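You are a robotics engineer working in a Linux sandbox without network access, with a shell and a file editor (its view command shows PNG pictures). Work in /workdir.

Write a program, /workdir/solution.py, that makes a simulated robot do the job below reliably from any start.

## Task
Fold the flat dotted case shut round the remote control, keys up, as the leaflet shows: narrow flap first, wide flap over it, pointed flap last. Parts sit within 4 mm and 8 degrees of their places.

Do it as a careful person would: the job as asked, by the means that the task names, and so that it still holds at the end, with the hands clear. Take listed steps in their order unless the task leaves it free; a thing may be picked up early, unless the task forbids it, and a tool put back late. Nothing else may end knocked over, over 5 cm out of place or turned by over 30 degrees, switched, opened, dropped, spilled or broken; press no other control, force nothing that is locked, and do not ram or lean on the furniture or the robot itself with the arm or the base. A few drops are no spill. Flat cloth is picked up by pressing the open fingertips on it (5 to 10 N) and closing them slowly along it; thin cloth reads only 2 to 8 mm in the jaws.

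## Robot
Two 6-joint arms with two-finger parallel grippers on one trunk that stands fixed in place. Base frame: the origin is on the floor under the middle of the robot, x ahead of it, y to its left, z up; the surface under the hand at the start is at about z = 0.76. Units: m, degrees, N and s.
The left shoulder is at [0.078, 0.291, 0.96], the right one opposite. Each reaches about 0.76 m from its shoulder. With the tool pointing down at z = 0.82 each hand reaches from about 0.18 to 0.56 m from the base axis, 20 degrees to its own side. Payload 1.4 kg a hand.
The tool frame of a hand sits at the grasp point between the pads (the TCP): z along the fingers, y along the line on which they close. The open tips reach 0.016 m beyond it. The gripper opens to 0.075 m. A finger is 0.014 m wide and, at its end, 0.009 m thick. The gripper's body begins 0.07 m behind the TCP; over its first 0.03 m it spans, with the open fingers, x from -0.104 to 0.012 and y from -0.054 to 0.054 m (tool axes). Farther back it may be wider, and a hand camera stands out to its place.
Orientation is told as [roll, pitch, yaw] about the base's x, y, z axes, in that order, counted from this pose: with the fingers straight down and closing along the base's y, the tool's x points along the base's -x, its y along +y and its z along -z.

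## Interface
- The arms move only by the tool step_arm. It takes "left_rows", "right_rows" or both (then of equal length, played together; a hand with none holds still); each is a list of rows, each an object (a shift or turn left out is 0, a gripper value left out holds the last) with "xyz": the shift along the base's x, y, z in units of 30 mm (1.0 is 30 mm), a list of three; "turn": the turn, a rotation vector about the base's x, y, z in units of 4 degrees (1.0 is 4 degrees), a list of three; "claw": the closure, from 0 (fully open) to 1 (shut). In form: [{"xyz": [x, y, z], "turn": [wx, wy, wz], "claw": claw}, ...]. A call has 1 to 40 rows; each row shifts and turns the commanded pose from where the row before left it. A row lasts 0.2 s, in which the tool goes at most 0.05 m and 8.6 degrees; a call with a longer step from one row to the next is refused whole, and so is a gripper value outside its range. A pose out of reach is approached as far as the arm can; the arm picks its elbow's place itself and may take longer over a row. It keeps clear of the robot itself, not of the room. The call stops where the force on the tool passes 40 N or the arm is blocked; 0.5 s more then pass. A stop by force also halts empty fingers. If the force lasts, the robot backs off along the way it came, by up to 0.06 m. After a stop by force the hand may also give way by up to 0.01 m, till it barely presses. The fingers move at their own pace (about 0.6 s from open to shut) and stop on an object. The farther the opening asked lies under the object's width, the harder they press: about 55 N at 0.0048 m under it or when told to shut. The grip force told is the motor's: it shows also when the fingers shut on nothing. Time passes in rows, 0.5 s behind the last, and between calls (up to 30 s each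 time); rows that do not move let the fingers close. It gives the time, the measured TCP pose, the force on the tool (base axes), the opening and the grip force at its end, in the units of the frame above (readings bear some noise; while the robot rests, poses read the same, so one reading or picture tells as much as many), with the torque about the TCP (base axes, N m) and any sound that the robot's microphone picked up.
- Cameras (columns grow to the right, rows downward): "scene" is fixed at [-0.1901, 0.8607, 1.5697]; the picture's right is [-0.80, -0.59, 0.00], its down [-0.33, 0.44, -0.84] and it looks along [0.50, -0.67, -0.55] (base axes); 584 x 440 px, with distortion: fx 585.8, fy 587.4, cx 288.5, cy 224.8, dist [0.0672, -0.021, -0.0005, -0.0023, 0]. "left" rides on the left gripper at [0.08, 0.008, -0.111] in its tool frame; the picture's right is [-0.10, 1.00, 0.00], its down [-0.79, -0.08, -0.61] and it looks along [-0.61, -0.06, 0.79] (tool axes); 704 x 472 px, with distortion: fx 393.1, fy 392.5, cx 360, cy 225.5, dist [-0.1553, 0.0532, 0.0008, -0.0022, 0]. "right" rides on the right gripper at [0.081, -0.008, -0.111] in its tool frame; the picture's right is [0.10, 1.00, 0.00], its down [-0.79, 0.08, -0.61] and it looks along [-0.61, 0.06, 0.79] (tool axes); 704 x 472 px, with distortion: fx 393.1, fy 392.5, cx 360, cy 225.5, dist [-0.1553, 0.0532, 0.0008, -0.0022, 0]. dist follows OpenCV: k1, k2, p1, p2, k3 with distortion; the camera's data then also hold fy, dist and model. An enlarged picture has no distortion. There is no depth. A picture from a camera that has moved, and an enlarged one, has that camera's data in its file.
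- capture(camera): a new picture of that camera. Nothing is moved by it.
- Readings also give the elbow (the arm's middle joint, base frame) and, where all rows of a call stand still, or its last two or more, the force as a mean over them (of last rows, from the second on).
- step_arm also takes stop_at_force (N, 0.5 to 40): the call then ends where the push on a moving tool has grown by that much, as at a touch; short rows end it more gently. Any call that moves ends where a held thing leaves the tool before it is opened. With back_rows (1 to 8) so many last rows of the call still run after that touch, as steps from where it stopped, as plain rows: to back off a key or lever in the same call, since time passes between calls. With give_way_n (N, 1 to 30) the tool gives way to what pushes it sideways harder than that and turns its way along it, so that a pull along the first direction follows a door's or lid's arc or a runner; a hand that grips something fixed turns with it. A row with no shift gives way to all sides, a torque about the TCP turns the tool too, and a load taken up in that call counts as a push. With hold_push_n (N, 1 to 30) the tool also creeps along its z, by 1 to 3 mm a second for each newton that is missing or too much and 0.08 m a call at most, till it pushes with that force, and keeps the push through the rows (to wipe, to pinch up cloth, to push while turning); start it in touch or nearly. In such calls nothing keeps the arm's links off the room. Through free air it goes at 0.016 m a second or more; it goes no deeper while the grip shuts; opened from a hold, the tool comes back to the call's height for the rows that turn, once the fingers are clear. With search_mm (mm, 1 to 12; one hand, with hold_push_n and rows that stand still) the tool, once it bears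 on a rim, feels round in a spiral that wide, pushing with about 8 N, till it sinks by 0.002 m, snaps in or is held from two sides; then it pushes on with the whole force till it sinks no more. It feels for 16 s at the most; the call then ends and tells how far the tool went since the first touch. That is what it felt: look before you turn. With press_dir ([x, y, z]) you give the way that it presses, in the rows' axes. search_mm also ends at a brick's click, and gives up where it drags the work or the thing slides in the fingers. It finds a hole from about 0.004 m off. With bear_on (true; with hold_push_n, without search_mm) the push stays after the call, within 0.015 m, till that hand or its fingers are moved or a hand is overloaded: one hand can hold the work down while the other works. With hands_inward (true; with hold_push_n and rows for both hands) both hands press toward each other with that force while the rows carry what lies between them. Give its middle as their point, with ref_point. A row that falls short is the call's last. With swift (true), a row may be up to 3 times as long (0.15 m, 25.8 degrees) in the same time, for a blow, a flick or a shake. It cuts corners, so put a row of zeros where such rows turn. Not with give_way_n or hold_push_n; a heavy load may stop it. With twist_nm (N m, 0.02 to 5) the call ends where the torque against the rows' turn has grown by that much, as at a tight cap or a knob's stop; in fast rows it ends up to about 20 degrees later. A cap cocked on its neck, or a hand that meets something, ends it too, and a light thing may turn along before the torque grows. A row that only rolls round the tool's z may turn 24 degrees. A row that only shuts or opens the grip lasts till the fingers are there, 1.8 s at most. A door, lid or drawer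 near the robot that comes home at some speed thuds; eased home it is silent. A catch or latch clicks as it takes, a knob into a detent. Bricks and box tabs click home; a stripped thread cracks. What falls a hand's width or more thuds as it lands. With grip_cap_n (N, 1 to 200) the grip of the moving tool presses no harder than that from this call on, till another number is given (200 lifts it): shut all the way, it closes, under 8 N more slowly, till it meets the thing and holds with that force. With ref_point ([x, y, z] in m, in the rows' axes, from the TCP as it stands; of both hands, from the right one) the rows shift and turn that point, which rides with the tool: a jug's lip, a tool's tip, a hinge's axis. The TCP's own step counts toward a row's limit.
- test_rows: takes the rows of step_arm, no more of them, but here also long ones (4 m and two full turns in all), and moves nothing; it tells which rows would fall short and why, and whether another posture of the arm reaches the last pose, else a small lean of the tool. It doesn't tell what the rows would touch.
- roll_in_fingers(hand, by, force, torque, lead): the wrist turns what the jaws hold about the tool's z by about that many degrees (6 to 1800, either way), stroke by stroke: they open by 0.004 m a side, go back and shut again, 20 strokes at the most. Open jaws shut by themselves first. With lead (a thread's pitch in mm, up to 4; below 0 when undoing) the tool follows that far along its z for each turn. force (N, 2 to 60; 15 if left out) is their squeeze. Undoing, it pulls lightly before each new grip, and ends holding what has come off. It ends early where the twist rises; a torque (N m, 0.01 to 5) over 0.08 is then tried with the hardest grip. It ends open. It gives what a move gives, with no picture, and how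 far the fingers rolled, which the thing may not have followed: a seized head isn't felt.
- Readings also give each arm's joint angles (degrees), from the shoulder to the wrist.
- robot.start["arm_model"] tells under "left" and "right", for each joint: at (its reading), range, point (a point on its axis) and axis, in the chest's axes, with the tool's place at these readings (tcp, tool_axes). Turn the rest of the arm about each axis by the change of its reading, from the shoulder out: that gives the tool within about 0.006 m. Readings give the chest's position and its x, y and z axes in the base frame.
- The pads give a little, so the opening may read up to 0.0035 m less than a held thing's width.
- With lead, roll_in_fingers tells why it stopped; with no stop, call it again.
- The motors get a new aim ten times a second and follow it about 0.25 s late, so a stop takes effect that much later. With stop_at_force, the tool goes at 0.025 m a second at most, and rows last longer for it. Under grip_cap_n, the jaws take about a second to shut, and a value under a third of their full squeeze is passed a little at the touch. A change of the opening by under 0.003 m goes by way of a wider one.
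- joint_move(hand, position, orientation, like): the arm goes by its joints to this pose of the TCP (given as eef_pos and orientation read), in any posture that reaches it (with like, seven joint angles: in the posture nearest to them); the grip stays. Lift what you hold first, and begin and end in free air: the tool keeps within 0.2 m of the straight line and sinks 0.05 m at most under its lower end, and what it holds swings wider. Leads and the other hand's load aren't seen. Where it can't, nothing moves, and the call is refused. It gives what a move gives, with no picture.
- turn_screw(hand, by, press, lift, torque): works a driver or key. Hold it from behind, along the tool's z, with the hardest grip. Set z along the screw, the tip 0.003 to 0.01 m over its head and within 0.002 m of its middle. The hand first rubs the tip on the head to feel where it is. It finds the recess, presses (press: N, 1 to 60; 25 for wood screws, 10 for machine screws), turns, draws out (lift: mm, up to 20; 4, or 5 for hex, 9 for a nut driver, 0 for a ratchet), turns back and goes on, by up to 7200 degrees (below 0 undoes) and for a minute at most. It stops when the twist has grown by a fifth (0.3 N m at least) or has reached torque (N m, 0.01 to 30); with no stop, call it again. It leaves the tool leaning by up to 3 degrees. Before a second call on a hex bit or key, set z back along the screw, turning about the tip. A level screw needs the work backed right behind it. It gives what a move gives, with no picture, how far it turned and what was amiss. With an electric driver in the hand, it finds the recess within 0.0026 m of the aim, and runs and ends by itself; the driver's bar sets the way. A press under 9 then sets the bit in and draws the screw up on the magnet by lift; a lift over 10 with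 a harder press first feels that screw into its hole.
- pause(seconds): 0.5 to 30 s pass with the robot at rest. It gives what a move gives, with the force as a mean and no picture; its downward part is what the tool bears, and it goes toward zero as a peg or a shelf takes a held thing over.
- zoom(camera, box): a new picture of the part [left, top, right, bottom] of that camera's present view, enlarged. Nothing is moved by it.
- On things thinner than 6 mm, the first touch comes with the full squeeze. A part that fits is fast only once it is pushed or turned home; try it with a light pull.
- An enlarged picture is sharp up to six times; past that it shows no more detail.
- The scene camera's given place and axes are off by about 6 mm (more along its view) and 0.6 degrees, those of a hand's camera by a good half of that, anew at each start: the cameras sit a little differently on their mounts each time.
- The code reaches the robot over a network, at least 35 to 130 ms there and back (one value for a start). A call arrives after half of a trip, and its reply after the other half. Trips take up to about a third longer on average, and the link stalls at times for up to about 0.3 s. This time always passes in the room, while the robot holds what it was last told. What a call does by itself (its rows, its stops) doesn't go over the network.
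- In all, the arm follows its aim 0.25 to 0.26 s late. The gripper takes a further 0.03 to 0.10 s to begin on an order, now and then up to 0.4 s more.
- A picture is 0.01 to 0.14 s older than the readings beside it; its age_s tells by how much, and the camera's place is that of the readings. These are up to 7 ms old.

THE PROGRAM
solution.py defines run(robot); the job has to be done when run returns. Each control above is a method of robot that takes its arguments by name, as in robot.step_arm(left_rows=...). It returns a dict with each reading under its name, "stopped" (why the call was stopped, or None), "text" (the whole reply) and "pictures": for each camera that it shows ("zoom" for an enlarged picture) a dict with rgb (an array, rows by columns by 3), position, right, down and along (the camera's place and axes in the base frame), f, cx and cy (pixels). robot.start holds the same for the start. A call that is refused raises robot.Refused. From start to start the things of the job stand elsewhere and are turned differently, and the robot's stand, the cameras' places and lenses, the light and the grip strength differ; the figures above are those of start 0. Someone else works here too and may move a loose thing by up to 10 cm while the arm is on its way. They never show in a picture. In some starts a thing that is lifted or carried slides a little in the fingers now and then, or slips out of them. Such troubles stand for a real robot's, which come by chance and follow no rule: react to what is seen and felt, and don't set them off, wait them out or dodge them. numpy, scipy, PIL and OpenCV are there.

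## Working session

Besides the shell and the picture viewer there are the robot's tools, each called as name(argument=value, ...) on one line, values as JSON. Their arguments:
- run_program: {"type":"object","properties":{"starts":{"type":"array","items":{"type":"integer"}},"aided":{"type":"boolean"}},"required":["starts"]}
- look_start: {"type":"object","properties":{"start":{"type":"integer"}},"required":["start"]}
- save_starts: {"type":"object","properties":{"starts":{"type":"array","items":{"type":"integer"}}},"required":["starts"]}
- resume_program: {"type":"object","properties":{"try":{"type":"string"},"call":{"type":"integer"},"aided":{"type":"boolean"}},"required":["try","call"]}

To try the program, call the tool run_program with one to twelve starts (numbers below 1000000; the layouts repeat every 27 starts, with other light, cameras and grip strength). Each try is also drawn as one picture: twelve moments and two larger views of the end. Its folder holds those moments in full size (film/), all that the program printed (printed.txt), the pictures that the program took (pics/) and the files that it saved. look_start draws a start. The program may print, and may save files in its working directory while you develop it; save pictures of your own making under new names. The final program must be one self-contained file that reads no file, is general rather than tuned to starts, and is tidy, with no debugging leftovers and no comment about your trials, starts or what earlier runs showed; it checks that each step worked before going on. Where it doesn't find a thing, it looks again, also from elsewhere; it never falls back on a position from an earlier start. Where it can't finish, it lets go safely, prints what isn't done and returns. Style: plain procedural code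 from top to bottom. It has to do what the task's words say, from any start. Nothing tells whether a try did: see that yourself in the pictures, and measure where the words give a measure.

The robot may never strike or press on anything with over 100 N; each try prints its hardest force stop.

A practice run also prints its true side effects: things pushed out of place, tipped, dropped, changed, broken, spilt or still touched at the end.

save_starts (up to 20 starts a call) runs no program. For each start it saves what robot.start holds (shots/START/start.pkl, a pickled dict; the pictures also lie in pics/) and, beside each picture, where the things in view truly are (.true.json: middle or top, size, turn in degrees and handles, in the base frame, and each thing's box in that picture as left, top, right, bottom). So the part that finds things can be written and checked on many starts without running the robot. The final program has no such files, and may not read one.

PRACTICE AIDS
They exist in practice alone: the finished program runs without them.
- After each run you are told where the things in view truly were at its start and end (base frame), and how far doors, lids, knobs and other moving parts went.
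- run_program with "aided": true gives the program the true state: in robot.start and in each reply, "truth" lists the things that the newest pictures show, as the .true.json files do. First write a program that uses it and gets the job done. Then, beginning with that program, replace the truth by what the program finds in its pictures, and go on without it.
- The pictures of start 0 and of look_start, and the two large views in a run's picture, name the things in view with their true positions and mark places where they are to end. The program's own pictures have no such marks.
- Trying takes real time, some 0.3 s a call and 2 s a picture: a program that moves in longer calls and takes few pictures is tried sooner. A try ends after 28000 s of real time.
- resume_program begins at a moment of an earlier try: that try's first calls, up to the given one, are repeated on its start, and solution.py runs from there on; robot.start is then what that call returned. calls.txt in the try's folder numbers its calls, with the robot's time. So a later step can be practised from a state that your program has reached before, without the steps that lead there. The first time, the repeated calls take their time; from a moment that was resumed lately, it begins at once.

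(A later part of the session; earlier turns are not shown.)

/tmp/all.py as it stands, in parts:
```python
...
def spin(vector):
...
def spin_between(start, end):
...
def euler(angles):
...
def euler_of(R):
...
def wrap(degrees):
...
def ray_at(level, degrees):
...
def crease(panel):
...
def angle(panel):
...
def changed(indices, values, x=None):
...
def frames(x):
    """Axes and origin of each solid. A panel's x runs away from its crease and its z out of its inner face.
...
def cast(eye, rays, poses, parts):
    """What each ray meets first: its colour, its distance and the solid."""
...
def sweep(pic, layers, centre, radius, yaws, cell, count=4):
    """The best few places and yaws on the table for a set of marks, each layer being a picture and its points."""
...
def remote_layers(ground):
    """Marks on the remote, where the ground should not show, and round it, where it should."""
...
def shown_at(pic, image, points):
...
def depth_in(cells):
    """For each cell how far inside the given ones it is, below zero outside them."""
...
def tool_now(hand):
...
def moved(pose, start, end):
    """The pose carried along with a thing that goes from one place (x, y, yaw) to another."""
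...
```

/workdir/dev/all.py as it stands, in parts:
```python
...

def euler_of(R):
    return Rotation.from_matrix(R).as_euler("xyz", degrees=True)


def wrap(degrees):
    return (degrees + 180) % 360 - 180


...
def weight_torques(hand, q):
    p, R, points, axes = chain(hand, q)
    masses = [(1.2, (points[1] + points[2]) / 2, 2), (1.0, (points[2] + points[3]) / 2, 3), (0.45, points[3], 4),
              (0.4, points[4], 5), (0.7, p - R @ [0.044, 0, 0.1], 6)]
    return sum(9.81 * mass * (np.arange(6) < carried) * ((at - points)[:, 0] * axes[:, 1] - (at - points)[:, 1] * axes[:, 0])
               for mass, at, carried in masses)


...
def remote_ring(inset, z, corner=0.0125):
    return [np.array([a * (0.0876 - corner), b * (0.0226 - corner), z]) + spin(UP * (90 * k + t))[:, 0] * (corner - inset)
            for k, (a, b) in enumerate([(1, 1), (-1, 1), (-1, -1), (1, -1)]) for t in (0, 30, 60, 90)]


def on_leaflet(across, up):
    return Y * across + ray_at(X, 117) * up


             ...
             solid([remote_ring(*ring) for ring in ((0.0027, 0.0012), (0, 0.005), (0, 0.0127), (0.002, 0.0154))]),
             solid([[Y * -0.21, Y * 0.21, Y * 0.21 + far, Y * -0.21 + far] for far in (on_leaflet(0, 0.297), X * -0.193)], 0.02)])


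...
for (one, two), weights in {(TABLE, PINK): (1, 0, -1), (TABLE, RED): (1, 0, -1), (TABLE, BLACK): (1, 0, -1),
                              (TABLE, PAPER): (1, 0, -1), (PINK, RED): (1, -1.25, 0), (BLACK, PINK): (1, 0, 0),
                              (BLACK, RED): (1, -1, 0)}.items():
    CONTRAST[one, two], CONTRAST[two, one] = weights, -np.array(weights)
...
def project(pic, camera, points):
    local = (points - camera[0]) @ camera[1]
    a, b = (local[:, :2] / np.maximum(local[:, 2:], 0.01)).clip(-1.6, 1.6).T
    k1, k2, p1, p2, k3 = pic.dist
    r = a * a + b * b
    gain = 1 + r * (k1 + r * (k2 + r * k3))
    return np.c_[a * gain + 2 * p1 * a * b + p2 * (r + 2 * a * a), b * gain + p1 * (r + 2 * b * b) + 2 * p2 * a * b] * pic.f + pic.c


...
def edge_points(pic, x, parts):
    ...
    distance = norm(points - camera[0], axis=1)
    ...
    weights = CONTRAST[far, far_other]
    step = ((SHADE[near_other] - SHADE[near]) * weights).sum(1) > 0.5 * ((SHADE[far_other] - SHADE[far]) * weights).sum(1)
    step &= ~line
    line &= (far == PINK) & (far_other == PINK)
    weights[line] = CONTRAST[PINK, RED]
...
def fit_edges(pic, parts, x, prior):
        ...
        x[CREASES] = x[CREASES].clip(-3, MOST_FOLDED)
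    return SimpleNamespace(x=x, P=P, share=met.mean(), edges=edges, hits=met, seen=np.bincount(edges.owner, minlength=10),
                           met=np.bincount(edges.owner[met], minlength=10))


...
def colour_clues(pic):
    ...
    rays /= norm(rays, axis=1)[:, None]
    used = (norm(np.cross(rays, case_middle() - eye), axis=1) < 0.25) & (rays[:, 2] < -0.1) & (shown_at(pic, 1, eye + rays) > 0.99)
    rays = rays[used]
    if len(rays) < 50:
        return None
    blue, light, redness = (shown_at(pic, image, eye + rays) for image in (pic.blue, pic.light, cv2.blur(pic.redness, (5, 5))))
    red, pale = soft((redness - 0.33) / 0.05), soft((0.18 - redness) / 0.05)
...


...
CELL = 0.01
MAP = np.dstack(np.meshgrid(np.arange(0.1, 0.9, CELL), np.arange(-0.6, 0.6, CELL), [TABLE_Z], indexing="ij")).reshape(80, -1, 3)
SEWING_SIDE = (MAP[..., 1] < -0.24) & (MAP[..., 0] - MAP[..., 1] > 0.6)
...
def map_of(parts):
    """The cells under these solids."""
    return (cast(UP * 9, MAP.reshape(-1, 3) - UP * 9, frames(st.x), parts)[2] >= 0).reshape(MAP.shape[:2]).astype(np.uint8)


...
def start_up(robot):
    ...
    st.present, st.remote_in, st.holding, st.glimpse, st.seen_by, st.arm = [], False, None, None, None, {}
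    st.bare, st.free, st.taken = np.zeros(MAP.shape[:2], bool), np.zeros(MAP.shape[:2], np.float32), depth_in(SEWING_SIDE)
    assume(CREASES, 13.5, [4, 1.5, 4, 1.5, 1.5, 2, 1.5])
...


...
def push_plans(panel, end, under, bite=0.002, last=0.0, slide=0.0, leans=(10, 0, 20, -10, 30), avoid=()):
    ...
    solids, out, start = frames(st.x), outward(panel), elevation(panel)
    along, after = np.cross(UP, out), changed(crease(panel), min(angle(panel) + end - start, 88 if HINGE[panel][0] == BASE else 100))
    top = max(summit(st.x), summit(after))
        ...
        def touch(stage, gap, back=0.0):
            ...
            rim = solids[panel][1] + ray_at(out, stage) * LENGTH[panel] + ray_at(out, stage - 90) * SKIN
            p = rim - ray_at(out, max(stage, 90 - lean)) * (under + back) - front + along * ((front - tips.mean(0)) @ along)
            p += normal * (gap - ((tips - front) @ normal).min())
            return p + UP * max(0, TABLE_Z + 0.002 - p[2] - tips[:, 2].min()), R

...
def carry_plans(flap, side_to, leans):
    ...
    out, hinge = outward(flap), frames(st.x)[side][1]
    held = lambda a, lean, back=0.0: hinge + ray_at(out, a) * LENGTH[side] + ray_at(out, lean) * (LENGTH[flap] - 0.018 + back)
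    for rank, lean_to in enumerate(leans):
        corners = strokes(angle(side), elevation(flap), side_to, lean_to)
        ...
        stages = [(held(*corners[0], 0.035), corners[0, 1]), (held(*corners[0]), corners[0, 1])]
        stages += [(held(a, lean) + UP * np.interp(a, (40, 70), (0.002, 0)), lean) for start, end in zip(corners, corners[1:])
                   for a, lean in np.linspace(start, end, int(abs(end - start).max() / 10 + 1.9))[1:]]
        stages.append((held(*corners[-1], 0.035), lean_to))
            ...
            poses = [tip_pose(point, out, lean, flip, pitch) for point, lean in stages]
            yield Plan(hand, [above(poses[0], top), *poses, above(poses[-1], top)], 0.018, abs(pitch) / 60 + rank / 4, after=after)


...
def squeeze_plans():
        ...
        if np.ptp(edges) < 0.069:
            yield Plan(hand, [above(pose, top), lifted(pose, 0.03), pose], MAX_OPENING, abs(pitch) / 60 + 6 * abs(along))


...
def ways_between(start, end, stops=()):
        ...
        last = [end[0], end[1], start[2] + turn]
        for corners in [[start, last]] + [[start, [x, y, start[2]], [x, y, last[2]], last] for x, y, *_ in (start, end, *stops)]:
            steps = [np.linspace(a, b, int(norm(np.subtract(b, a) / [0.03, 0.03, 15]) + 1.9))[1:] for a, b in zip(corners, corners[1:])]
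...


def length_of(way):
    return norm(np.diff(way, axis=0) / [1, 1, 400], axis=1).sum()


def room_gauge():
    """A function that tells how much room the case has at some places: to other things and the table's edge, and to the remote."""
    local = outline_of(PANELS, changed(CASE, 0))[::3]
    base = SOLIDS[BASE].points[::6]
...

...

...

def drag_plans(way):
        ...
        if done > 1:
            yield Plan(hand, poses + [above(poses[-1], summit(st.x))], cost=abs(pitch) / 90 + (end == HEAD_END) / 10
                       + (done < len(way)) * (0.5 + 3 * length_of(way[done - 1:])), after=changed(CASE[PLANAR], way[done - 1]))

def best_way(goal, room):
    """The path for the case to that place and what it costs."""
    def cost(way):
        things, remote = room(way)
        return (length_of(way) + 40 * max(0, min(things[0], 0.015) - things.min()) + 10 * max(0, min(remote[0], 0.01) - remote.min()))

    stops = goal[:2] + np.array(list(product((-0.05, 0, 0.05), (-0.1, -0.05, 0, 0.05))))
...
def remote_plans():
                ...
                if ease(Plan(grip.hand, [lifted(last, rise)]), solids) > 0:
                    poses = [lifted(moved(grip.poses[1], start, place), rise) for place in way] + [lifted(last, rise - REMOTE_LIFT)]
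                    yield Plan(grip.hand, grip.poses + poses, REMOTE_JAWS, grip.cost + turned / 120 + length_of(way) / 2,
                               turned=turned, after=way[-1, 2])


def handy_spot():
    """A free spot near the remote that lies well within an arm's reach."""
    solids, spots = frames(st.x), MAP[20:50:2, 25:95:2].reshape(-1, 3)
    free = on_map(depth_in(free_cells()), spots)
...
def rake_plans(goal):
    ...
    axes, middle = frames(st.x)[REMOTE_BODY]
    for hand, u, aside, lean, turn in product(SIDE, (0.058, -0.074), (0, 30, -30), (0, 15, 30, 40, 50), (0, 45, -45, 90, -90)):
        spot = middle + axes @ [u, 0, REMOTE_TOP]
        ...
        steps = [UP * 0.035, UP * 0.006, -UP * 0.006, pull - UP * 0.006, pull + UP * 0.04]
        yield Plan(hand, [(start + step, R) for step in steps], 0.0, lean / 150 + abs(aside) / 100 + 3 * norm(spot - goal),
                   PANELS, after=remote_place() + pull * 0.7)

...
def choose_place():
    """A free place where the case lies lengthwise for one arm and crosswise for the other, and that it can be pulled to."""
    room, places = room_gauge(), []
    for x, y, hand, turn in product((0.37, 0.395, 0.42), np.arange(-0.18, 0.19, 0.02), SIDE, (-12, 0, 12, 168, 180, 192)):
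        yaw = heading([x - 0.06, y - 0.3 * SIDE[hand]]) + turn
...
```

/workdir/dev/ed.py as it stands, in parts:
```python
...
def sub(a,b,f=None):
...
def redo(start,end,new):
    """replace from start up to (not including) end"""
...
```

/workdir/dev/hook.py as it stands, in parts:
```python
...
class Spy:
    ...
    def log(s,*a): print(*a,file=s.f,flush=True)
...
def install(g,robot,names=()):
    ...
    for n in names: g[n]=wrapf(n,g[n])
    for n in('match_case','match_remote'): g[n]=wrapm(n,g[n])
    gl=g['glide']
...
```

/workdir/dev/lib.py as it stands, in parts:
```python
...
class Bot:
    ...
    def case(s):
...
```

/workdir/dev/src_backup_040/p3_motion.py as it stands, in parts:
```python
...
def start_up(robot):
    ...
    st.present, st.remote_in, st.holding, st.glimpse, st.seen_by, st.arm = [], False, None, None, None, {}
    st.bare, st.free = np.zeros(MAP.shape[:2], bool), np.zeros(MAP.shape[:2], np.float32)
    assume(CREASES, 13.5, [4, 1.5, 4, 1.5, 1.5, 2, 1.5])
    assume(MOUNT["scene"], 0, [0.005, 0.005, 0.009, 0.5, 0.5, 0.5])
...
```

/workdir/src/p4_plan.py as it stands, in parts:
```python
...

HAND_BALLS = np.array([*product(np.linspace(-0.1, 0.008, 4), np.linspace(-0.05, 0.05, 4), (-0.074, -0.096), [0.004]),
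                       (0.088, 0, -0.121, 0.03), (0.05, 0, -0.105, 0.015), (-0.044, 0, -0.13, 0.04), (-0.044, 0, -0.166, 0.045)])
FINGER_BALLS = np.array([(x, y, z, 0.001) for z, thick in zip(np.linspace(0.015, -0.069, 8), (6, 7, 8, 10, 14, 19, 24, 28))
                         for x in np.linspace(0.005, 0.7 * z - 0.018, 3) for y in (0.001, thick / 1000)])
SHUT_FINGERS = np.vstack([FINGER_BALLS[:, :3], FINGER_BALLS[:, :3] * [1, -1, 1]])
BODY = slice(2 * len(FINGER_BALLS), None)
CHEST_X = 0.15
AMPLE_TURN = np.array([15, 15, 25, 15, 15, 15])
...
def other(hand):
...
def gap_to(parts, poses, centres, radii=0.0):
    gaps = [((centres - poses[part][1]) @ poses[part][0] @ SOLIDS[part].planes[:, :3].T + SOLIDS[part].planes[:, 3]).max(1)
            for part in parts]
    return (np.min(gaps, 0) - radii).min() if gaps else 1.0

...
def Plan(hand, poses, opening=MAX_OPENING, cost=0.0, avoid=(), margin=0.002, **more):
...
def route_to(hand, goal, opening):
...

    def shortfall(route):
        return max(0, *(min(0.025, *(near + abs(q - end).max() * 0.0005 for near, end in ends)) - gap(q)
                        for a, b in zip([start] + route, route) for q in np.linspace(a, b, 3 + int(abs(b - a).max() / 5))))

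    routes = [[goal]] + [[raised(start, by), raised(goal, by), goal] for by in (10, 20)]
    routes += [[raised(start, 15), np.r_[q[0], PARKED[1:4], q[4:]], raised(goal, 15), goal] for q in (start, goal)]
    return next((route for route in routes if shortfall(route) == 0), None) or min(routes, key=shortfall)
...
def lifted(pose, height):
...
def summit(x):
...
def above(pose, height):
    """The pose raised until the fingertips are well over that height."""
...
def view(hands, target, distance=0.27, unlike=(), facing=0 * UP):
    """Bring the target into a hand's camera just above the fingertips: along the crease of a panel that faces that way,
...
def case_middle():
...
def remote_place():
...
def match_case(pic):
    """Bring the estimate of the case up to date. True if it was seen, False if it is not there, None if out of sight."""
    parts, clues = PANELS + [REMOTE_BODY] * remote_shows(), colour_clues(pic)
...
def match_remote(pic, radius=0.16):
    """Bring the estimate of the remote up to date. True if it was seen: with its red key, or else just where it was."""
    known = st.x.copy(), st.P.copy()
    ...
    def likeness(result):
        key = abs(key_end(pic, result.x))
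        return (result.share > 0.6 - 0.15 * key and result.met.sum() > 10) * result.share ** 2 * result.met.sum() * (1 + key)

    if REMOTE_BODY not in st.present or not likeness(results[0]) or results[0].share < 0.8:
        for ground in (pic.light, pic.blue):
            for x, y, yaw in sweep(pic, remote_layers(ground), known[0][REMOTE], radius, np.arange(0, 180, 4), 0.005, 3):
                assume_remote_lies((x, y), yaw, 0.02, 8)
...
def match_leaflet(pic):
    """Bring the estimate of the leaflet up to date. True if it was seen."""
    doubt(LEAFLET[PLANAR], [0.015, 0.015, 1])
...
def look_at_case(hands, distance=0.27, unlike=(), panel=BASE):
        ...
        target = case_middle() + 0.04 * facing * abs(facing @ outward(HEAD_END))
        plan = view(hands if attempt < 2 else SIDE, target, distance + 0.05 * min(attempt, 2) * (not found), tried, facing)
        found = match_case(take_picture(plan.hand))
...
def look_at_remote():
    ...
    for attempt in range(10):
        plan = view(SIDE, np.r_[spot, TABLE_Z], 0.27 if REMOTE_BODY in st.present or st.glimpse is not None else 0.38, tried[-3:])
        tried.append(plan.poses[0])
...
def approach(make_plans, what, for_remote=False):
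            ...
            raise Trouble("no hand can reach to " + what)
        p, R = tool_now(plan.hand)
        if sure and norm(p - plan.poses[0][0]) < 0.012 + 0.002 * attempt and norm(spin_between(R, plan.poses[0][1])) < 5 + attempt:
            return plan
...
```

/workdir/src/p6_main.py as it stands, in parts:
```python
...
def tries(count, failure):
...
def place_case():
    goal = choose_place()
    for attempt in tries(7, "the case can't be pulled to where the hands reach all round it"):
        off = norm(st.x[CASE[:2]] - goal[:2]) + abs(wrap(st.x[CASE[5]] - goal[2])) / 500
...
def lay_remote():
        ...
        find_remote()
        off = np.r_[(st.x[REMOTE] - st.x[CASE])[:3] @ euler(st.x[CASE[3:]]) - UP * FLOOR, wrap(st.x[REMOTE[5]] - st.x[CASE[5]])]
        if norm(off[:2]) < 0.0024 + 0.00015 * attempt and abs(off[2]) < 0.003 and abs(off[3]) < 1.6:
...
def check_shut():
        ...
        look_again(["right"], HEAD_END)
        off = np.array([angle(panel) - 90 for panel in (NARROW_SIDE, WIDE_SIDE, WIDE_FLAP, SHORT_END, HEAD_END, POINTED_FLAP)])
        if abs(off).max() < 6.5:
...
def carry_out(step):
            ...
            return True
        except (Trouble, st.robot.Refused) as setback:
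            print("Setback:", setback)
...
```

```bash
cd /workdir; cp -r src dev/src_backup_041; python3 - <<'E'
import sys; sys.path.insert(0,'dev')
from ed import *
redo('def euler_of(R):','def wrap(','')
sub('''    return sum(9.81 * mass * (np.arange(6) < carried) * ((at - points)[:, 0] * axes[:, 1] - (at - points)[:, 1] * axes[:, 0])
               for mass, at, carried in masses)''','''    lever = lambda at: (at - points)[:, 0] * axes[:, 1] - (at - points)[:, 1] * axes[:, 0]
    return sum(9.81 * mass * (np.arange(6) < carried) * lever(at) for mass, at, carried in masses)''')
redo('''    return [np.array([a * (0.0876''','''

def on_leaflet''','''    middles = np.array([(1, 1, 1), (-1, 1, 1), (-1, -1, 1), (1, -1, 1)]) * [0.0876 - corner, 0.0226 - corner, z]
    return [middle + spin(UP * (90 * k + t))[:, 0] * (corner - inset)
            for k, middle in enumerate(middles) for t in (0, 30, 60, 90)]
''')
sub('''Y * -0.21 + far] for far in (on_leaflet(0, 0.297), X * -0.193)], 0.02)])''','''Y * -0.21 + far]
                    for far in (on_leaflet(0, 0.297), X * -0.193)], 0.02)])''')
sub('''    return np.c_[a * gain + 2 * p1 * a * b + p2 * (r + 2 * a * a), b * gain + p1 * (r + 2 * b * b) + 2 * p2 * a * b] * pic.f + pic.c''','''    return np.c_[a * gain + 2 * p1 * a * b + p2 * (r + 2 * a * a),
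                 b * gain + p1 * (r + 2 * b * b) + 2 * p2 * a * b] * pic.f + pic.c''')
sub('''    step = ((SHADE[near_other] - SHADE[near]) * weights).sum(1) > 0.5 * ((SHADE[far_other] - SHADE[far]) * weights).sum(1)
    step &= ~line
''','''    rise = lambda one, two: ((SHADE[two] - SHADE[one]) * weights).sum(1)
    step = (rise(near, near_other) > 0.5 * rise(far, far_other)) & ~line
''')
sub("share=met.mean(), edges=edges, hits=met, seen=","share=met.mean(), seen=")
sub('''    used = (norm(np.cross(rays, case_middle() - eye), axis=1) < 0.25) & (rays[:, 2] < -0.1) & (shown_at(pic, 1, eye + rays) > 0.99)
''','''    near_case = (norm(np.cross(rays, case_middle() - eye), axis=1) < 0.25) & (rays[:, 2] < -0.1)
    used = near_case & (shown_at(pic, 1, eye + rays) > 0.99)
''')
sub('''    blue, light, redness = (shown_at(pic, image, eye + rays) for image in (pic.blue, pic.light, cv2.blur(pic.redness, (5, 5))))''','''    images = pic.blue, pic.light, cv2.blur(pic.redness, (5, 5))
    blue, light, redness = (shown_at(pic, image, eye + rays) for image in images)''')
sub('''MAP = np.dstack(np.meshgrid(np.arange(0.1, 0.9, CELL), np.arange(-0.6, 0.6, CELL), [TABLE_Z], indexing="ij")).reshape(80, -1, 3)''','''MAP = np.array([[(0.1 + i * CELL, -0.6 + j * CELL, TABLE_Z) for j in range(120)] for i in range(80)])''')
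sub('''    return (cast(UP * 9, MAP.reshape(-1, 3) - UP * 9, frames(st.x), parts)[2] >= 0).reshape(MAP.shape[:2]).astype(np.uint8)''','''    owner = cast(UP * 9, MAP.reshape(-1, 3) - UP * 9, frames(st.x), parts)[2]
    return (owner >= 0).reshape(MAP.shape[:2]).astype(np.uint8)''')
sub('''    st.bare, st.free, st.taken = np.zeros(MAP.shape[:2], bool), np.zeros(MAP.shape[:2], np.float32), depth_in(SEWING_SIDE)''','''    st.bare, st.free = np.zeros(MAP.shape[:2], bool), np.zeros(MAP.shape[:2], np.float32)
    st.taken = depth_in(SEWING_SIDE)''')
redo('HAND_BALLS = ','SHUT_FINGERS = ','''HAND_BALLS = np.array([*product(np.linspace(-0.1, 0.008, 4), np.linspace(-0.05, 0.05, 4), (-0.074, -0.096), [0.004]),
                       (0.088, 0, -0.121, 0.03), (0.05, 0, -0.105, 0.015),
                       (-0.044, 0, -0.13, 0.04), (-0.044, 0, -0.166, 0.045)])
FINGER_BALLS = np.array([(x, y, z, 0.001)
                         for z, thick in zip(np.linspace(0.015, -0.069, 8), (6, 7, 8, 10, 14, 19, 24, 28))
                         for x in np.linspace(0.005, 0.7 * z - 0.018, 3) for y in (0.001, thick / 1000)])
''')
redo('''    gaps = [((centres - poses''','''    return (np.min(gaps, 0)''','''    gaps = [((centres - poses[part][1]) @ poses[part][0] @ SOLIDS[part].planes[:, :3].T
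             + SOLIDS[part].planes[:, 3]).max(1) for part in parts]
''')
redo('''    def shortfall(route):''','''    routes = [[goal]]''','''    def shortfall(route):
        path = [q for a, b in zip([start] + route, route) for q in np.linspace(a, b, 3 + int(abs(b - a).max() / 5))]
        wanted = lambda q: min(0.025, *(near + abs(q - end).max() * 0.0005 for near, end in ends))
        return max(0, *(wanted(q) - gap(q) for q in path))

''')
sub('''"""Bring the estimate of the case up to date. True if it was seen, False if it is not there, None if out of sight."""''','''"""Update the estimate of the case. True if it was seen, False if it is not there, None if out of sight."""''')
sub('''"""Bring the estimate of the remote up to date. True''','''"""Update the estimate of the remote. True''')
sub('''"""Bring the estimate of the leaflet up to date. True''','''"""Update the estimate of the leaflet. True''')
sub('''        return (result.share > 0.6 - 0.15 * key and result.met.sum() > 10) * result.share ** 2 * result.met.sum() * (1 + key)''','''        enough = result.share > 0.6 - 0.15 * key and result.met.sum() > 10
        return enough * result.share ** 2 * result.met.sum() * (1 + key)''')
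sub('''        for ground in (pic.light, pic.blue):
            for x, y, yaw in sweep(pic, remote_layers(ground), known[0][REMOTE], radius,''','''        for layers in (remote_layers(pic.light), remote_layers(pic.blue)):
            for x, y, yaw in sweep(pic, layers, known[0][REMOTE], radius,''')
sub('''        plan = view(hands if attempt < 2 else SIDE, target, distance + 0.05 * min(attempt, 2) * (not found), tried, facing)''','''        farther = 0 if found else 0.05 * min(attempt, 2)
        plan = view(hands if attempt < 2 else SIDE, target, distance + farther, tried, facing)''')
sub('''        plan = view(SIDE, np.r_[spot, TABLE_Z], 0.27 if REMOTE_BODY in st.present or st.glimpse is not None else 0.38, tried[-3:])''','''        distance = 0.27 if REMOTE_BODY in st.present or st.glimpse is not None else 0.38
        plan = view(SIDE, np.r_[spot, TABLE_Z], distance, tried[-3:])''')
sub('''        p, R = tool_now(plan.hand)
        if sure and norm(p - plan.poses[0][0]) < 0.012 + 0.002 * attempt and norm(spin_between(R, plan.poses[0][1])) < 5 + attempt:''','''        (p, R), (goal, axes) = tool_now(plan.hand), plan.poses[0]
        if sure and norm(p - goal) < 0.012 + 0.002 * attempt and norm(spin_between(R, axes)) < 5 + attempt:''')
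sub('''    along, after = np.cross(UP, out), changed(crease(panel), min(angle(panel) + end - start, 88 if HINGE[panel][0] == BASE else 100))''','''    along = np.cross(UP, out)
    after = changed(crease(panel), min(angle(panel) + end - start, 88 if HINGE[panel][0] == BASE else 100))''')
sub('''            p = rim - ray_at(out, max(stage, 90 - lean)) * (under + back) - front + along * ((front - tips.mean(0)) @ along)
''','''            p = rim - ray_at(out, max(stage, 90 - lean)) * (under + back) - front
            p += along * ((front - tips.mean(0)) @ along)
''')
sub('''    held = lambda a, lean, back=0.0: hinge + ray_at(out, a) * LENGTH[side] + ray_at(out, lean) * (LENGTH[flap] - 0.018 + back)
''','''
    def held(a, lean, back=0.0):
        return hinge + ray_at(out, a) * LENGTH[side] + ray_at(out, lean) * (LENGTH[flap] - 0.018 + back)

''')
sub('''(0.002, 0)), lean) for start, end in zip(corners, corners[1:])''','''(0.002, 0)), lean)
                   for start, end in zip(corners, corners[1:])''')
sub('''            yield Plan(hand, [above(poses[0], top), *poses, above(poses[-1], top)], 0.018, abs(pitch) / 60 + rank / 4, after=after)''','''            poses = [above(poses[0], top), *poses, above(poses[-1], top)]
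            yield Plan(hand, poses, 0.018, abs(pitch) / 60 + rank / 4, after=after)''')
sub('''lifted(pose, 0.03), pose], MAX_OPENING, abs(pitch) / 60 + 6 * abs(along))''','''lifted(pose, 0.03), pose], cost=abs(pitch) / 60 + 6 * abs(along))''')
redo('''        for corners in [[start, last]] +''','''

def length_of''','''        pivots = [[start, [x, y, start[2]], [x, y, last[2]], last] for x, y, *_ in (start, end, *stops)]
        for corners in [[start, last]] + pivots:
            steps = [np.linspace(a, b, int(norm(np.subtract(b, a) / [0.03, 0.03, 15]) + 1.9))[1:]
                     for a, b in zip(corners, corners[1:])]
            yield np.vstack([start, *steps])
''')
sub('''"""A function that tells how much room the case has at some places: to other things and the table's edge, and to the remote."""''','''"""A function that tells how much room the case has at some places: to other things and the table's edge,
    and to the remote."""''')
redo('''            yield Plan(hand, poses + [above(poses[-1], summit(st.x))], cost=''','''

def best_way''','''            rest = (done < len(way)) * (0.5 + 3 * length_of(way[done - 1:]))
            yield Plan(hand, poses + [above(poses[-1], summit(st.x))], after=changed(CASE[PLANAR], way[done - 1]),
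                       cost=abs(pitch) / 90 + (end == HEAD_END) / 10 + rest)
''')
sub('''        return (length_of(way) + 40 * max(0, min(things[0], 0.015) - things.min()) + 10 * max(0, min(remote[0], 0.01) - remote.min()))''','''        return (length_of(way) + 40 * max(0, min(things[0], 0.015) - things.min())
                + 10 * max(0, min(remote[0], 0.01) - remote.min()))''')
redo('''                    poses = [lifted(moved(grip.poses[1], start, place), rise)''','''

def handy_spot''','''                    poses = [lifted(moved(grip.poses[1], start, place), rise) for place in way]
                    yield Plan(grip.hand, grip.poses + poses + [lifted(last, rise - REMOTE_LIFT)], REMOTE_JAWS,
                               grip.cost + turned / 120 + length_of(way) / 2, turned=turned, after=way[-1, 2])
''')
sub('''    for hand, u, aside, lean, turn in product(SIDE, (0.058, -0.074), (0, 30, -30), (0, 15, 30, 40, 50), (0, 45, -45, 90, -90)):''','''    choices = SIDE, (0.058, -0.074), (0, 30, -30), (0, 15, 30, 40, 50), (0, 45, -45, 90, -90)
    for hand, u, aside, lean, turn in product(*choices):''')
sub('''        yield Plan(hand, [(start + step, R) for step in steps], 0.0, lean / 150 + abs(aside) / 100 + 3 * norm(spot - goal),
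                   PANELS, after=remote_place() + pull * 0.7)''','''        cost = lean / 150 + abs(aside) / 100 + 3 * norm(spot - goal)
        yield Plan(hand, [(start + step, R) for step in steps], 0.0, cost, PANELS, after=remote_place() + pull * 0.7)''')
sub('''"""A free place where the case lies lengthwise for one arm and crosswise for the other, and that it can be pulled to."""''','''"""A free place to pull the case to, where it lies lengthwise for one arm and crosswise for the other."""''')
sub('''    for x, y, hand, turn in product((0.37, 0.395, 0.42), np.arange(-0.18, 0.19, 0.02), SIDE, (-12, 0, 12, 168, 180, 192)):''','''    turns = -12, 0, 12, 168, 180, 192
    for x, y, hand, turn in product((0.37, 0.395, 0.42), np.arange(-0.18, 0.19, 0.02), SIDE, turns):''')
sub('''        off = np.r_[(st.x[REMOTE] - st.x[CASE])[:3] @ euler(st.x[CASE[3:]]) - UP * FLOOR, wrap(st.x[REMOTE[5]] - st.x[CASE[5]])]''','''        apart = st.x[REMOTE] - st.x[CASE]
        off = np.r_[apart[:3] @ euler(st.x[CASE[3:]]) - UP * FLOOR, wrap(apart[5])]''')
sub('''        off = np.array([angle(panel) - 90 for panel in (NARROW_SIDE, WIDE_SIDE, WIDE_FLAP, SHORT_END, HEAD_END, POINTED_FLAP)])''','''        off = angle(np.array([NARROW_SIDE, WIDE_SIDE, WIDE_FLAP, SHORT_END, HEAD_END, POINTED_FLAP])) - 90''')
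sub('''    for attempt in tries(7, "the case can't''','''    for _ in tries(7, "the case can't''')
sub('''(BLACK, PINK): (1, 0, 0),
                              (BLACK, RED)''','''(BLACK, PINK): (1, 0, 0),
                            (BLACK, RED)''')
sub('''
                              (TABLE, PAPER)''','''
                            (TABLE, PAPER)''')
sub('''except (Trouble, st.robot.Refused) as''','''except (Trouble, st.robot.Refused, np.linalg.LinAlgError) as''')
E
awk 'length>120{print FILENAME":"FNR": "$0}' src/p*.py | cut -c5-; grep -ln euler_of dev/*.py; cat dev/regress.py | head -30
```

```text
dev/all.py
# offline: rerun match_case on saved pictures, list large crease errors
exec(open('/workdir/dev/ld.py').read())
from multiprocessing import Pool
def one(f):
    try:
        pic=load(f)
        if pic.name=='scene' or np.isnan(pic.angles).any() or st.holding: return None
        if not hasattr(st,'bare'): st.bare=st.free>0; st.seen_by=None
        b=st.x[CREASES].copy(); r=match_case(pic)
        return f[14:],r,b,st.x[CREASES].copy(),pic.angles,spread(CREASES)
    except Exception as e: return f[14:],'ERR '+repr(e),0*np.ones(7),0*np.ones(7),0*np.ones(7),0*np.ones(7)
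fs=sorted(f for p in sys.argv[1:] for f in glob.glob(f'/workdir/runs/{p}*/p*.pkl'))
cv2.setNumThreads(1)
with Pool(3) as p: R=[r for r in p.map(one,fs,4) if r]
print(len(R),'pictures; True',sum(r[1] is True for r in R),'False',sum(r[1] is False for r in R),'None',sum(r[1] is None for r in R))
for f,r,b,e,t,s in R:
    err=abs(e-t); 
    if t[2]+t[3]>150: err[1]=0
    if r not in(True,None) or r and err.max()>7 : print(f,r,b.round(),'->',e.round(),'T',t.round())
```

```bash
cd /workdir; ls runs/041_start147 | grep -v '^p[0-9]'; ls runs/041_start147/film runs/041_start147/pics | head -30; du -sh runs; df -h . | tail -1; python3 - <<'E'
s=open('/workdir/dev/hook.py').read()
s=s.replace("    for n in('match_case','match_remote'):","    ml=g['match_leaflet']\n    def match_leaflet(pic):\n        a=g['st'].x[19:25].copy(); r=ml(pic); spy.log(f'#{spy.n} leaflet',pic.name[0],r,'',(g['st'].x[19:25]-a)[[0,1,5]]*[1000,1000,1]); return r\n    g['match_leaflet']=match_leaflet\n    for n in('match_case','match_remote'):")
open('/workdir/dev/hook.py','w').write(s)
E
python3 dev/regress.py 041_start147 | tail -5
```

```text
calls.txt
film
film.png
log.txt
moves.pkl
pics
printed.txt
solution.py
state.pkl
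runs/041_start147/film:
00_0s.png
01_25s.png
02_56s.png
03_94s.png
04_151s.png
05_194s.png
06_269s.png
07_336s.png
08_429s.png
09_538s.png
10_675s.png
11_809s.png

runs/041_start147/pics:
000_left.json
000_left.png
000_right.json
000_right.png
000_scene.json
000_scene.png
001_scene.json
001_scene.png
005_scene.json
005_scene.png
007_left.json
007_left.png
010_left.json
010_left.png
013_left.json
4.5G	runs
/dev/vda        252G  6.1G   76G   8% /
55 pictures; True 53 False 0 None 2
```

run_program(starts=[123,124,125,126,127,128], aided=true)

```text
start 123: the program ran to its end; ended at 768 s after 324 calls; force stops 0; side effects: none; picture: runs/042_start123/film.png
truly, at the start (base frame, m): red dotted remote case middle [0.501, 0.109, 0.762], turned -122.0 degrees; remote control middle [0.421, -0.25, 0.769], turned 81.0 degrees; needle bar middle [0.323, -0.521, 0.955], slid to 0.0 (shut -0.001, open 0.028); foot pressure screw middle [0.336, -0.532, 1.018], turned to 120.0 degrees (shut 0.0, open 240.0); sewing machine middle [0.223, -0.644, 0.913], turned to -0.0 degrees (shut 0.0, open 48.0); presser foot middle [0.334, -0.531, 0.896], slid to 0.0022 (shut 0.0, open 0.011); stitch length lever middle [0.126, -0.65, 0.908], slid to 0.027 (shut 0.0, open 0.041); thread tension nut middle [0.376, -0.53, 0.912], turned to 120.0 degrees (shut 0.0, open 240.0); red dotted remote cover middle [0.361, -0.501, 0.831]; bed latch middle [0.089, -0.624, 0.83], turned to 0.0 degrees (shut 0.0, open 90.0); hand wheel middle [0.104, -0.745, 0.978], turned to 0.0 degrees (shut 0.0, open 360.0); sewing machine base middle [0.233, -0.623, 0.792], turned -135.0 degrees; yellow striped lining middle [0.096, -0.37, 0.78]; pressing board middle [0.096,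 -0.364, 0.768], turned -135.0 degrees; accessory box lid middle [0.085, -0.761, 0.827], turned to -0.0 degrees (shut 0.0, open 125.0); remote case narrow flap middle [0.442, 0.146, 0.778], turned to 14.0 degrees (shut 90.0, open 0.0)
truly, at the end (base frame, m): foot pressure screw middle [0.336, -0.532, 1.018], turned to 120.0 degrees (shut 0.0, open 240.0); needle bar middle [0.323, -0.521, 0.955], slid to 0.0 (shut -0.001, open 0.028); take-up lever middle [0.345, -0.537, 0.987], slid to 0.0 (shut -0.001, open 0.04); presser foot middle [0.334, -0.531, 0.896], slid to 0.0022 (shut 0.0, open 0.011); thread tension nut middle [0.376, -0.53, 0.912], turned to 120.0 degrees (shut 0.0, open 240.0); red dotted remote cover middle [0.361, -0.501, 0.831]; sewing machine middle [0.223, -0.644, 0.913], turned to -0.0 degrees (shut 0.0, open 48.0); yellow striped lining middle [0.096, -0.37, 0.78]; pressing board middle [0.096, -0.364, 0.768], turned -135.0 degrees; stitch length lever middle [0.126, -0.65, 0.908], slid to 0.027 (shut 0.0, open 0.041); bed latch middle [0.089, -0.624, 0.83], turned to 0.0 degrees (shut 0.0, open 90.0)
truly, parts that move: needle bar slides from -1 (shut) to 28 (open) mm: 0 at the start, 0 to 0 on the way, 0 at the end; foot pressure screw turns from 0 (shut) to 240 (open) degrees: 120 at the start, 120 to 120 on the way, 120 at the end; sewing machine turns from 0 (shut) to 48 (open) degrees: -0 at the start, -0 to -0 on the way, -0 at the end; presser foot slides from 0 (shut) to 11 (open) mm: 2.2 at the start, 2.2 to 2.2 on the way, 2.2 at the end; stitch length lever slides from 0 (shut) to 41 (open) mm: 27 at the start, 27 to 27 on the way, 27 at the end; thread tension nut turns from 0 (shut) to 240 (open) degrees: 120 at the start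, 120 to 120 on the way, 120 at the end; bed latch turns from 0 (shut) to 90 (open) degrees: 0 at the start, 0 to 0 on the way, 0 at the end; hand wheel turns from 0 (shut) to 360 (open) degrees: 0 at the start, 0 to 0 on the way, 0 at the end
The case is shut.

start 124: the program ran to its end; ended at 773 s after 353 calls; force stops 0; side effects: none; picture: runs/042_start124/film.png
truly, at the start (base frame, m): red dotted remote case middle [0.377, 0.055, 0.762], turned -10.0 degrees; remote control middle [0.645, -0.074, 0.769], turned 67.0 degrees; remote case narrow flap middle [0.365, -0.014, 0.777], turned to 13.9 degrees (shut 90.0, open 0.0); remote case narrow side middle [0.37, 0.017, 0.764], turned to 13.1 degrees (shut 90.0, open 0.0); remote case short end middle [0.272, 0.073, 0.765], turned to 14.0 degrees (shut 90.0, open 0.0); remote case wide side middle [0.384, 0.094, 0.765], turned to 12.7 degrees (shut 90.0, open 0.0); remote case head end middle [0.483, 0.036, 0.765], turned to 13.5 degrees (shut 90.0, open 0.0); remote case pointed flap middle [0.52, 0.029, 0.78], turned to 14.0 degrees (shut 90.0, open 0.0); remote case wide flap middle [0.391, 0.132, 0.78], turned to 13.9 degrees (shut 90.0, open 0.0); yellow striped lining middle [0.43, -0.444, 0.78]; pressing board middle [0.425, -0.44, 0.768], turned -90.0 degrees; leaflet middle [0.626, 0.275, 0.893], turned -93.0 degrees
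truly, at the end (base frame, m): yellow striped lining middle [0.43, -0.444, 0.78]; pressing board middle [0.425, -0.44, 0.768], turned -90.0 degrees; remote case short end middle [0.323, -0.091, 0.776], turned to 90.6 degrees (shut 90.0, open 0.0)
truly, parts that move: remote case narrow flap turns from 90 (shut) to 0 (open) degrees: 13.9 at the start, 13.5 to 94.6 on the way, 94.6 at the end; remote case narrow side turns from 90 (shut) to 0 (open) degrees: 13.1 at the start, 5.7 to 89.1 on the way, 89.1 at the end; remote case short end turns from 90 (shut) to 0 (open) degrees: 14 at the start, 13.4 to 91.2 on the way, 90.6 at the end; remote case wide side turns from 90 (shut) to 0 (open) degrees: 12.7 at the start, -0 to 90.5 on the way, 90.4 at the end; remote case head end turns from 90 (shut) to 0 (open) degrees: 13.5 at the start, 11.3 to 91.2 on the way, 90.5 at the end; remote case pointed flap turns from 90 (shut) to 0 (open) degrees: 14 at the start, 13.9 to 90.1 on the way, 90.1 at the end; remote case wide flap turns from 90 (shut) to 0 (open) degrees: 13.9 at the start, 12.9 to 90.1 on the way, 90 at the end; take-up lever slides from -1 (shut) to 40 (open) mm: 0 at the start, 0 to 0 on the way, 0 at the end
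The case is shut.

start 125: the program ran to its end; ended at 751 s after 320 calls; force stops 0; side effects: none; picture: runs/042_start125/film.png
truly, at the start (base frame, m): red dotted remote case middle [0.397, 0.051, 0.762], turned -137.0 degrees; remote control middle [0.621, -0.111, 0.769], turned 14.0 degrees; remote case narrow flap middle [0.349, 0.101, 0.777], turned to 13.9 degrees (shut 90.0, open 0.0); remote case narrow side middle [0.37, 0.078, 0.764], turned to 13.1 degrees (shut 90.0, open 0.0); remote case head end middle [0.318, -0.024, 0.765], turned to 13.5 degrees (shut 90.0, open 0.0); remote case wide side middle [0.424, 0.021, 0.765], turned to 12.7 degrees (shut 90.0, open 0.0); remote case pointed flap middle [0.291, -0.05, 0.78], turned to 14.0 degrees (shut 90.0, open 0.0); remote case short end middle [0.474, 0.124, 0.765], turned to 14.0 degrees (shut 90.0, open 0.0); remote case wide flap middle [0.45, -0.006, 0.78], turned to 13.9 degrees (shut 90.0, open 0.0); yellow striped lining middle [0.43, -0.444, 0.78]; pressing board middle [0.425, -0.44, 0.768], turned -90.0 degrees; leaflet middle [0.637, 0.254, 0.893], turned -93.0 degrees; needle bar middle [0.697, -0.39, 0.955], slid to 0.0 (shut -0.001, open 0.028)
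truly, at the end (base frame, m): remote case short end middle [0.319, -0.171, 0.776], turned to 90.6 degrees (shut 90.0, open 0.0); yellow striped lining middle [0.43, -0.444, 0.78]; pressing board middle [0.425, -0.44, 0.768], turned -90.0 degrees; remote case wide flap middle [0.388, -0.109, 0.789], turned to 90.4 degrees (shut 90.0, open 0.0)
truly, parts that move: remote case narrow flap turns from 90 (shut) to 0 (open) degrees: 13.9 at the start, 12.2 to 94.9 on the way, 94.1 at the end; remote case narrow side turns from 90 (shut) to 0 (open) degrees: 13.1 at the start, 7 to 89.7 on the way, 89.7 at the end; remote case head end turns from 90 (shut) to 0 (open) degrees: 13.5 at the start, 2.3 to 91.2 on the way, 91 at the end; remote case wide side turns from 90 (shut) to 0 (open) degrees: 12.7 at the start, 12.1 to 90.1 on the way, 90.1 at the end; remote case pointed flap turns from 90 (shut) to 0 (open) degrees: 14 at the start, 12.4 to 89.6 on the way, 89.6 at the end; remote case short end turns from 90 (shut) to 0 (open) degrees: 14 at the start, 11.6 to 91.2 on the way, 90.6 at the end; remote case wide flap turns from 90 (shut) to 0 (open) degrees: 13.9 at the start, 13.9 to 90.4 on the way, 90.4 at the end; needle bar slides from -1 (shut) to 28 (open) mm: 0 at the start, 0 to 0 on the way, 0 at the end
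The case is shut.

start 126: the program ran to its end; ended at 786 s after 356 calls; force stops 0; side effects: none; picture: runs/042_start126/film.png
truly, at the start (base frame, m): red dotted remote case middle [0.453, 0.07, 0.762], turned -70.0 degrees; remote control middle [0.563, -0.105, 0.769], turned -93.0 degrees; remote case narrow flap middle [0.388, 0.046, 0.778], turned to 14.0 degrees (shut 90.0, open 0.0); remote case short end middle [0.416, 0.17, 0.765], turned to 14.0 degrees (shut 90.0, open 0.0); remote case narrow side middle [0.417, 0.057, 0.765], turned to 13.8 degrees (shut 90.0, open 0.0); remote case wide side middle [0.491, 0.084, 0.765], turned to 13.7 degrees (shut 90.0, open 0.0); remote case wide flap middle [0.526, 0.097, 0.781], turned to 14.0 degrees (shut 90.0, open 0.0); remote case head end middle [0.49, -0.032, 0.765], turned to 13.9 degrees (shut 90.0, open 0.0); yellow striped lining middle [0.478, -0.518, 0.78]; pressing board middle [0.473, -0.514, 0.768], turned -91.0 degrees; remote case pointed flap middle [0.503, -0.066, 0.781], turned to 14.0 degrees (shut 90.0, open 0.0); leaflet middle [0.674, 0.233, 0.893], turned -91.0 degrees
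truly, at the end (base frame, m): red dotted remote case middle [0.425, 0.043, 0.762], turned -147.0 degrees
truly, parts that move: remote case narrow flap turns from 90 (shut) to 0 (open) degrees: 14 at the start, 13.6 to 92.5 on the way, 92.4 at the end; remote case short end turns from 90 (shut) to 0 (open) degrees: 14 at the start, 13.5 to 91.2 on the way, 90.5 at the end; remote case narrow side turns from 90 (shut) to 0 (open) degrees: 13.8 at the start, 4 to 92.2 on the way, 91.4 at the end; remote case wide side turns from 90 (shut) to 0 (open) degrees: 13.7 at the start, -1.9 to 89.7 on the way, 89.7 at the end; remote case wide flap turns from 90 (shut) to 0 (open) degrees: 14 at the start, 12.2 to 90.8 on the way, 90.7 at the end; remote case head end turns from 90 (shut) to 0 (open) degrees: 13.9 at the start, -0.1 to 91.2 on the way, 91.2 at the end; remote case pointed flap turns from 90 (shut) to 0 (open) degrees: 14 at the start, 12.5 to 89.4 on the way, 89.4 at the end; needle bar slides from -1 (shut) to 28 (open) mm: 0 at the start, 0 to 0 on the way, 0 at the end
The case is shut.

start 127: the program ran to its end; ended at 906 s after 386 calls; force stops 0; side effects: none; picture: runs/042_start127/film.png
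truly, at the start (base frame, m): red dotted remote case middle [0.456, 0.033, 0.762], turned -161.0 degrees; remote control middle [0.438, -0.217, 0.769], turned -59.0 degrees; remote case pointed flap middle [0.319, -0.015, 0.78], turned to 14.0 degrees (shut 90.0, open 0.0); remote case head end middle [0.354, -0.003, 0.765], turned to 13.5 degrees (shut 90.0, open 0.0); remote case wide flap middle [0.482, -0.041, 0.78], turned to 13.9 degrees (shut 90.0, open 0.0); red dotted remote cover middle [0.361, -0.501, 0.831]; presser foot middle [0.334, -0.531, 0.896], slid to 0.0022 (shut 0.0, open 0.011); yellow striped lining middle [0.096, -0.37, 0.78]; remote case wide side middle [0.469, -0.005, 0.765], turned to 12.7 degrees (shut 90.0, open 0.0); pressing board middle [0.095, -0.364, 0.768], turned -135.0 degrees; remote case narrow side middle [0.443, 0.069, 0.764], turned to 13.1 degrees (shut 90.0, open 0.0); remote case narrow flap middle [0.433, 0.098, 0.777], turned to 13.9 degrees (shut 90.0, open 0.0); remote case short end middle [0.557, 0.068, 0.765], turned to 14.0 degrees (shut 90.0, open 0.0); sewing machine middle [0.223, -0.644, 0.913], turned to -0.0 degrees (shut 0.0, open 48.0)
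truly, at the end (base frame, m): red dotted remote case middle [0.434, 0.04, 0.762], turned -138.0 degrees; foot pressure screw middle [0.335, -0.532, 1.018], turned to 120.0 degrees (shut 0.0, open 240.0); take-up lever middle [0.345, -0.537, 0.987], slid to 0.0 (shut -0.001, open 0.04); needle bar middle [0.323, -0.521, 0.955], slid to 0.0 (shut -0.001, open 0.028); presser foot middle [0.334, -0.531, 0.896], slid to 0.0022 (shut 0.0, open 0.011); thread tension nut middle [0.376, -0.531, 0.912], turned to 120.0 degrees (shut 0.0, open 240.0); red thread spool middle [0.17, -0.68, 1.033], turned -135.0 degrees; red dotted remote cover middle [0.361, -0.501, 0.831]; sewing machine middle [0.223, -0.644, 0.913], turned to -0.0 degrees (shut 0.0, open 48.0); yellow striped lining middle [0.096, -0.37, 0.78]; pressing board middle [0.095, -0.364, 0.768], turned -135.0 degrees; stitch length lever middle [0.126, -0.65, 0.908], slid to 0.027 (shut 0.0, open 0.041); bobbin winder middle [0.116, -0.706, 1.026], slid to -0.0 (shut 0.0, open 0.006); bed latch middle [0.088, -0.624, 0.83], turned to 0.0 degrees (shut 0.0, open 90.0)
truly, parts that move: remote case pointed flap turns from 90 (shut) to 0 (open) degrees: 14 at the start, 12.6 to 89.7 on the way, 89.7 at the end; remote case head end turns from 90 (shut) to 0 (open) degrees: 13.5 at the start, 0 to 91.2 on the way, 90.9 at the end; remote case wide flap turns from 90 (shut) to 0 (open) degrees: 13.9 at the start, 11.8 to 90.3 on the way, 90.2 at the end; presser foot slides from 0 (shut) to 11 (open) mm: 2.2 at the start, 2.2 to 2.2 on the way, 2.2 at the end; remote case wide side turns from 90 (shut) to 0 (open) degrees: 12.7 at the start, 0 to 90.2 on the way, 90.2 at the end; remote case narrow side turns from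 90 (shut) to 0 (open) degrees: 13.1 at the start, 0 to 90.3 on the way, 90.3 at the end; remote case narrow flap turns from 90 (shut) to 0 (open) degrees: 13.9 at the start, 7.7 to 90.9 on the way, 90.9 at the end; remote case short end turns from 90 (shut) to 0 (open) degrees: 14 at the start, 13.7 to 91.2 on the way, 90.6 at the end
The case is shut.

start 128: the program ran to its end; ended at 704 s after 311 calls; force stops 0; side effects: none; picture: runs/042_start128/film.png
truly, at the start (base frame, m): red dotted remote case middle [0.384, 0.105, 0.762], turned 133.0 degrees; remote control middle [0.565, -0.102, 0.769], turned -61.0 degrees; remote case wide flap middle [0.327, 0.052, 0.78], turned to 13.9 degrees (shut 90.0, open 0.0); remote case pointed flap middle [0.284, 0.211, 0.78], turned to 14.0 degrees (shut 90.0, open 0.0); remote case head end middle [0.31, 0.184, 0.765], turned to 13.5 degrees (shut 90.0, open 0.0); remote case wide side middle [0.355, 0.078, 0.765], turned to 12.7 degrees (shut 90.0, open 0.0); remote case narrow side middle [0.412, 0.132, 0.764], turned to 13.1 degrees (shut 90.0, open 0.0); remote case narrow flap middle [0.435, 0.153, 0.777], turned to 13.9 degrees (shut 90.0, open 0.0); remote case short end middle [0.457, 0.028, 0.765], turned to 14.0 degrees (shut 90.0, open 0.0); leaflet middle [0.638, 0.279, 0.893], turned -93.0 degrees; yellow striped lining middle [0.43, -0.444, 0.78]; pressing board middle [0.425, -0.44, 0.768], turned -90.0 degrees
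truly, at the end (base frame, m): yellow striped lining middle [0.43, -0.444, 0.78]; pressing board middle [0.425, -0.44, 0.768], turned -90.0 degrees; remote case head end middle [0.347, 0.122, 0.777], turned to 91.0 degrees (shut 90.0, open 0.0); remote case pointed flap middle [0.364, 0.104, 0.793], turned to 89.6 degrees (shut 90.0, open 0.0)
truly, parts that move: remote case wide flap turns from 90 (shut) to 0 (open) degrees: 13.9 at the start, 9.7 to 89.9 on the way, 89.8 at the end; remote case pointed flap turns from 90 (shut) to 0 (open) degrees: 14 at the start, 12.9 to 89.6 on the way, 89.6 at the end; remote case head end turns from 90 (shut) to 0 (open) degrees: 13.5 at the start, 7 to 91.3 on the way, 91 at the end; remote case wide side turns from 90 (shut) to 0 (open) degrees: 12.7 at the start, 7.3 to 102.6 on the way, 90.7 at the end; remote case narrow side turns from 90 (shut) to 0 (open) degrees: 13.1 at the start, 11.7 to 91.7 on the way, 91.7 at the end; remote case narrow flap turns from 90 (shut) to 0 (open) degrees: 13.9 at the start, 13.8 to 94.9 on the way, 92 at the end; remote case short end turns from 90 (shut) to 0 (open) degrees: 14 at the start, 13.7 to 91.2 on the way, 90.6 at the end; needle bar slides from -1 (shut) to 28 (open) mm: 0 at the start, 0 to 0 on the way, 0 at the end
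The case is shut.
```

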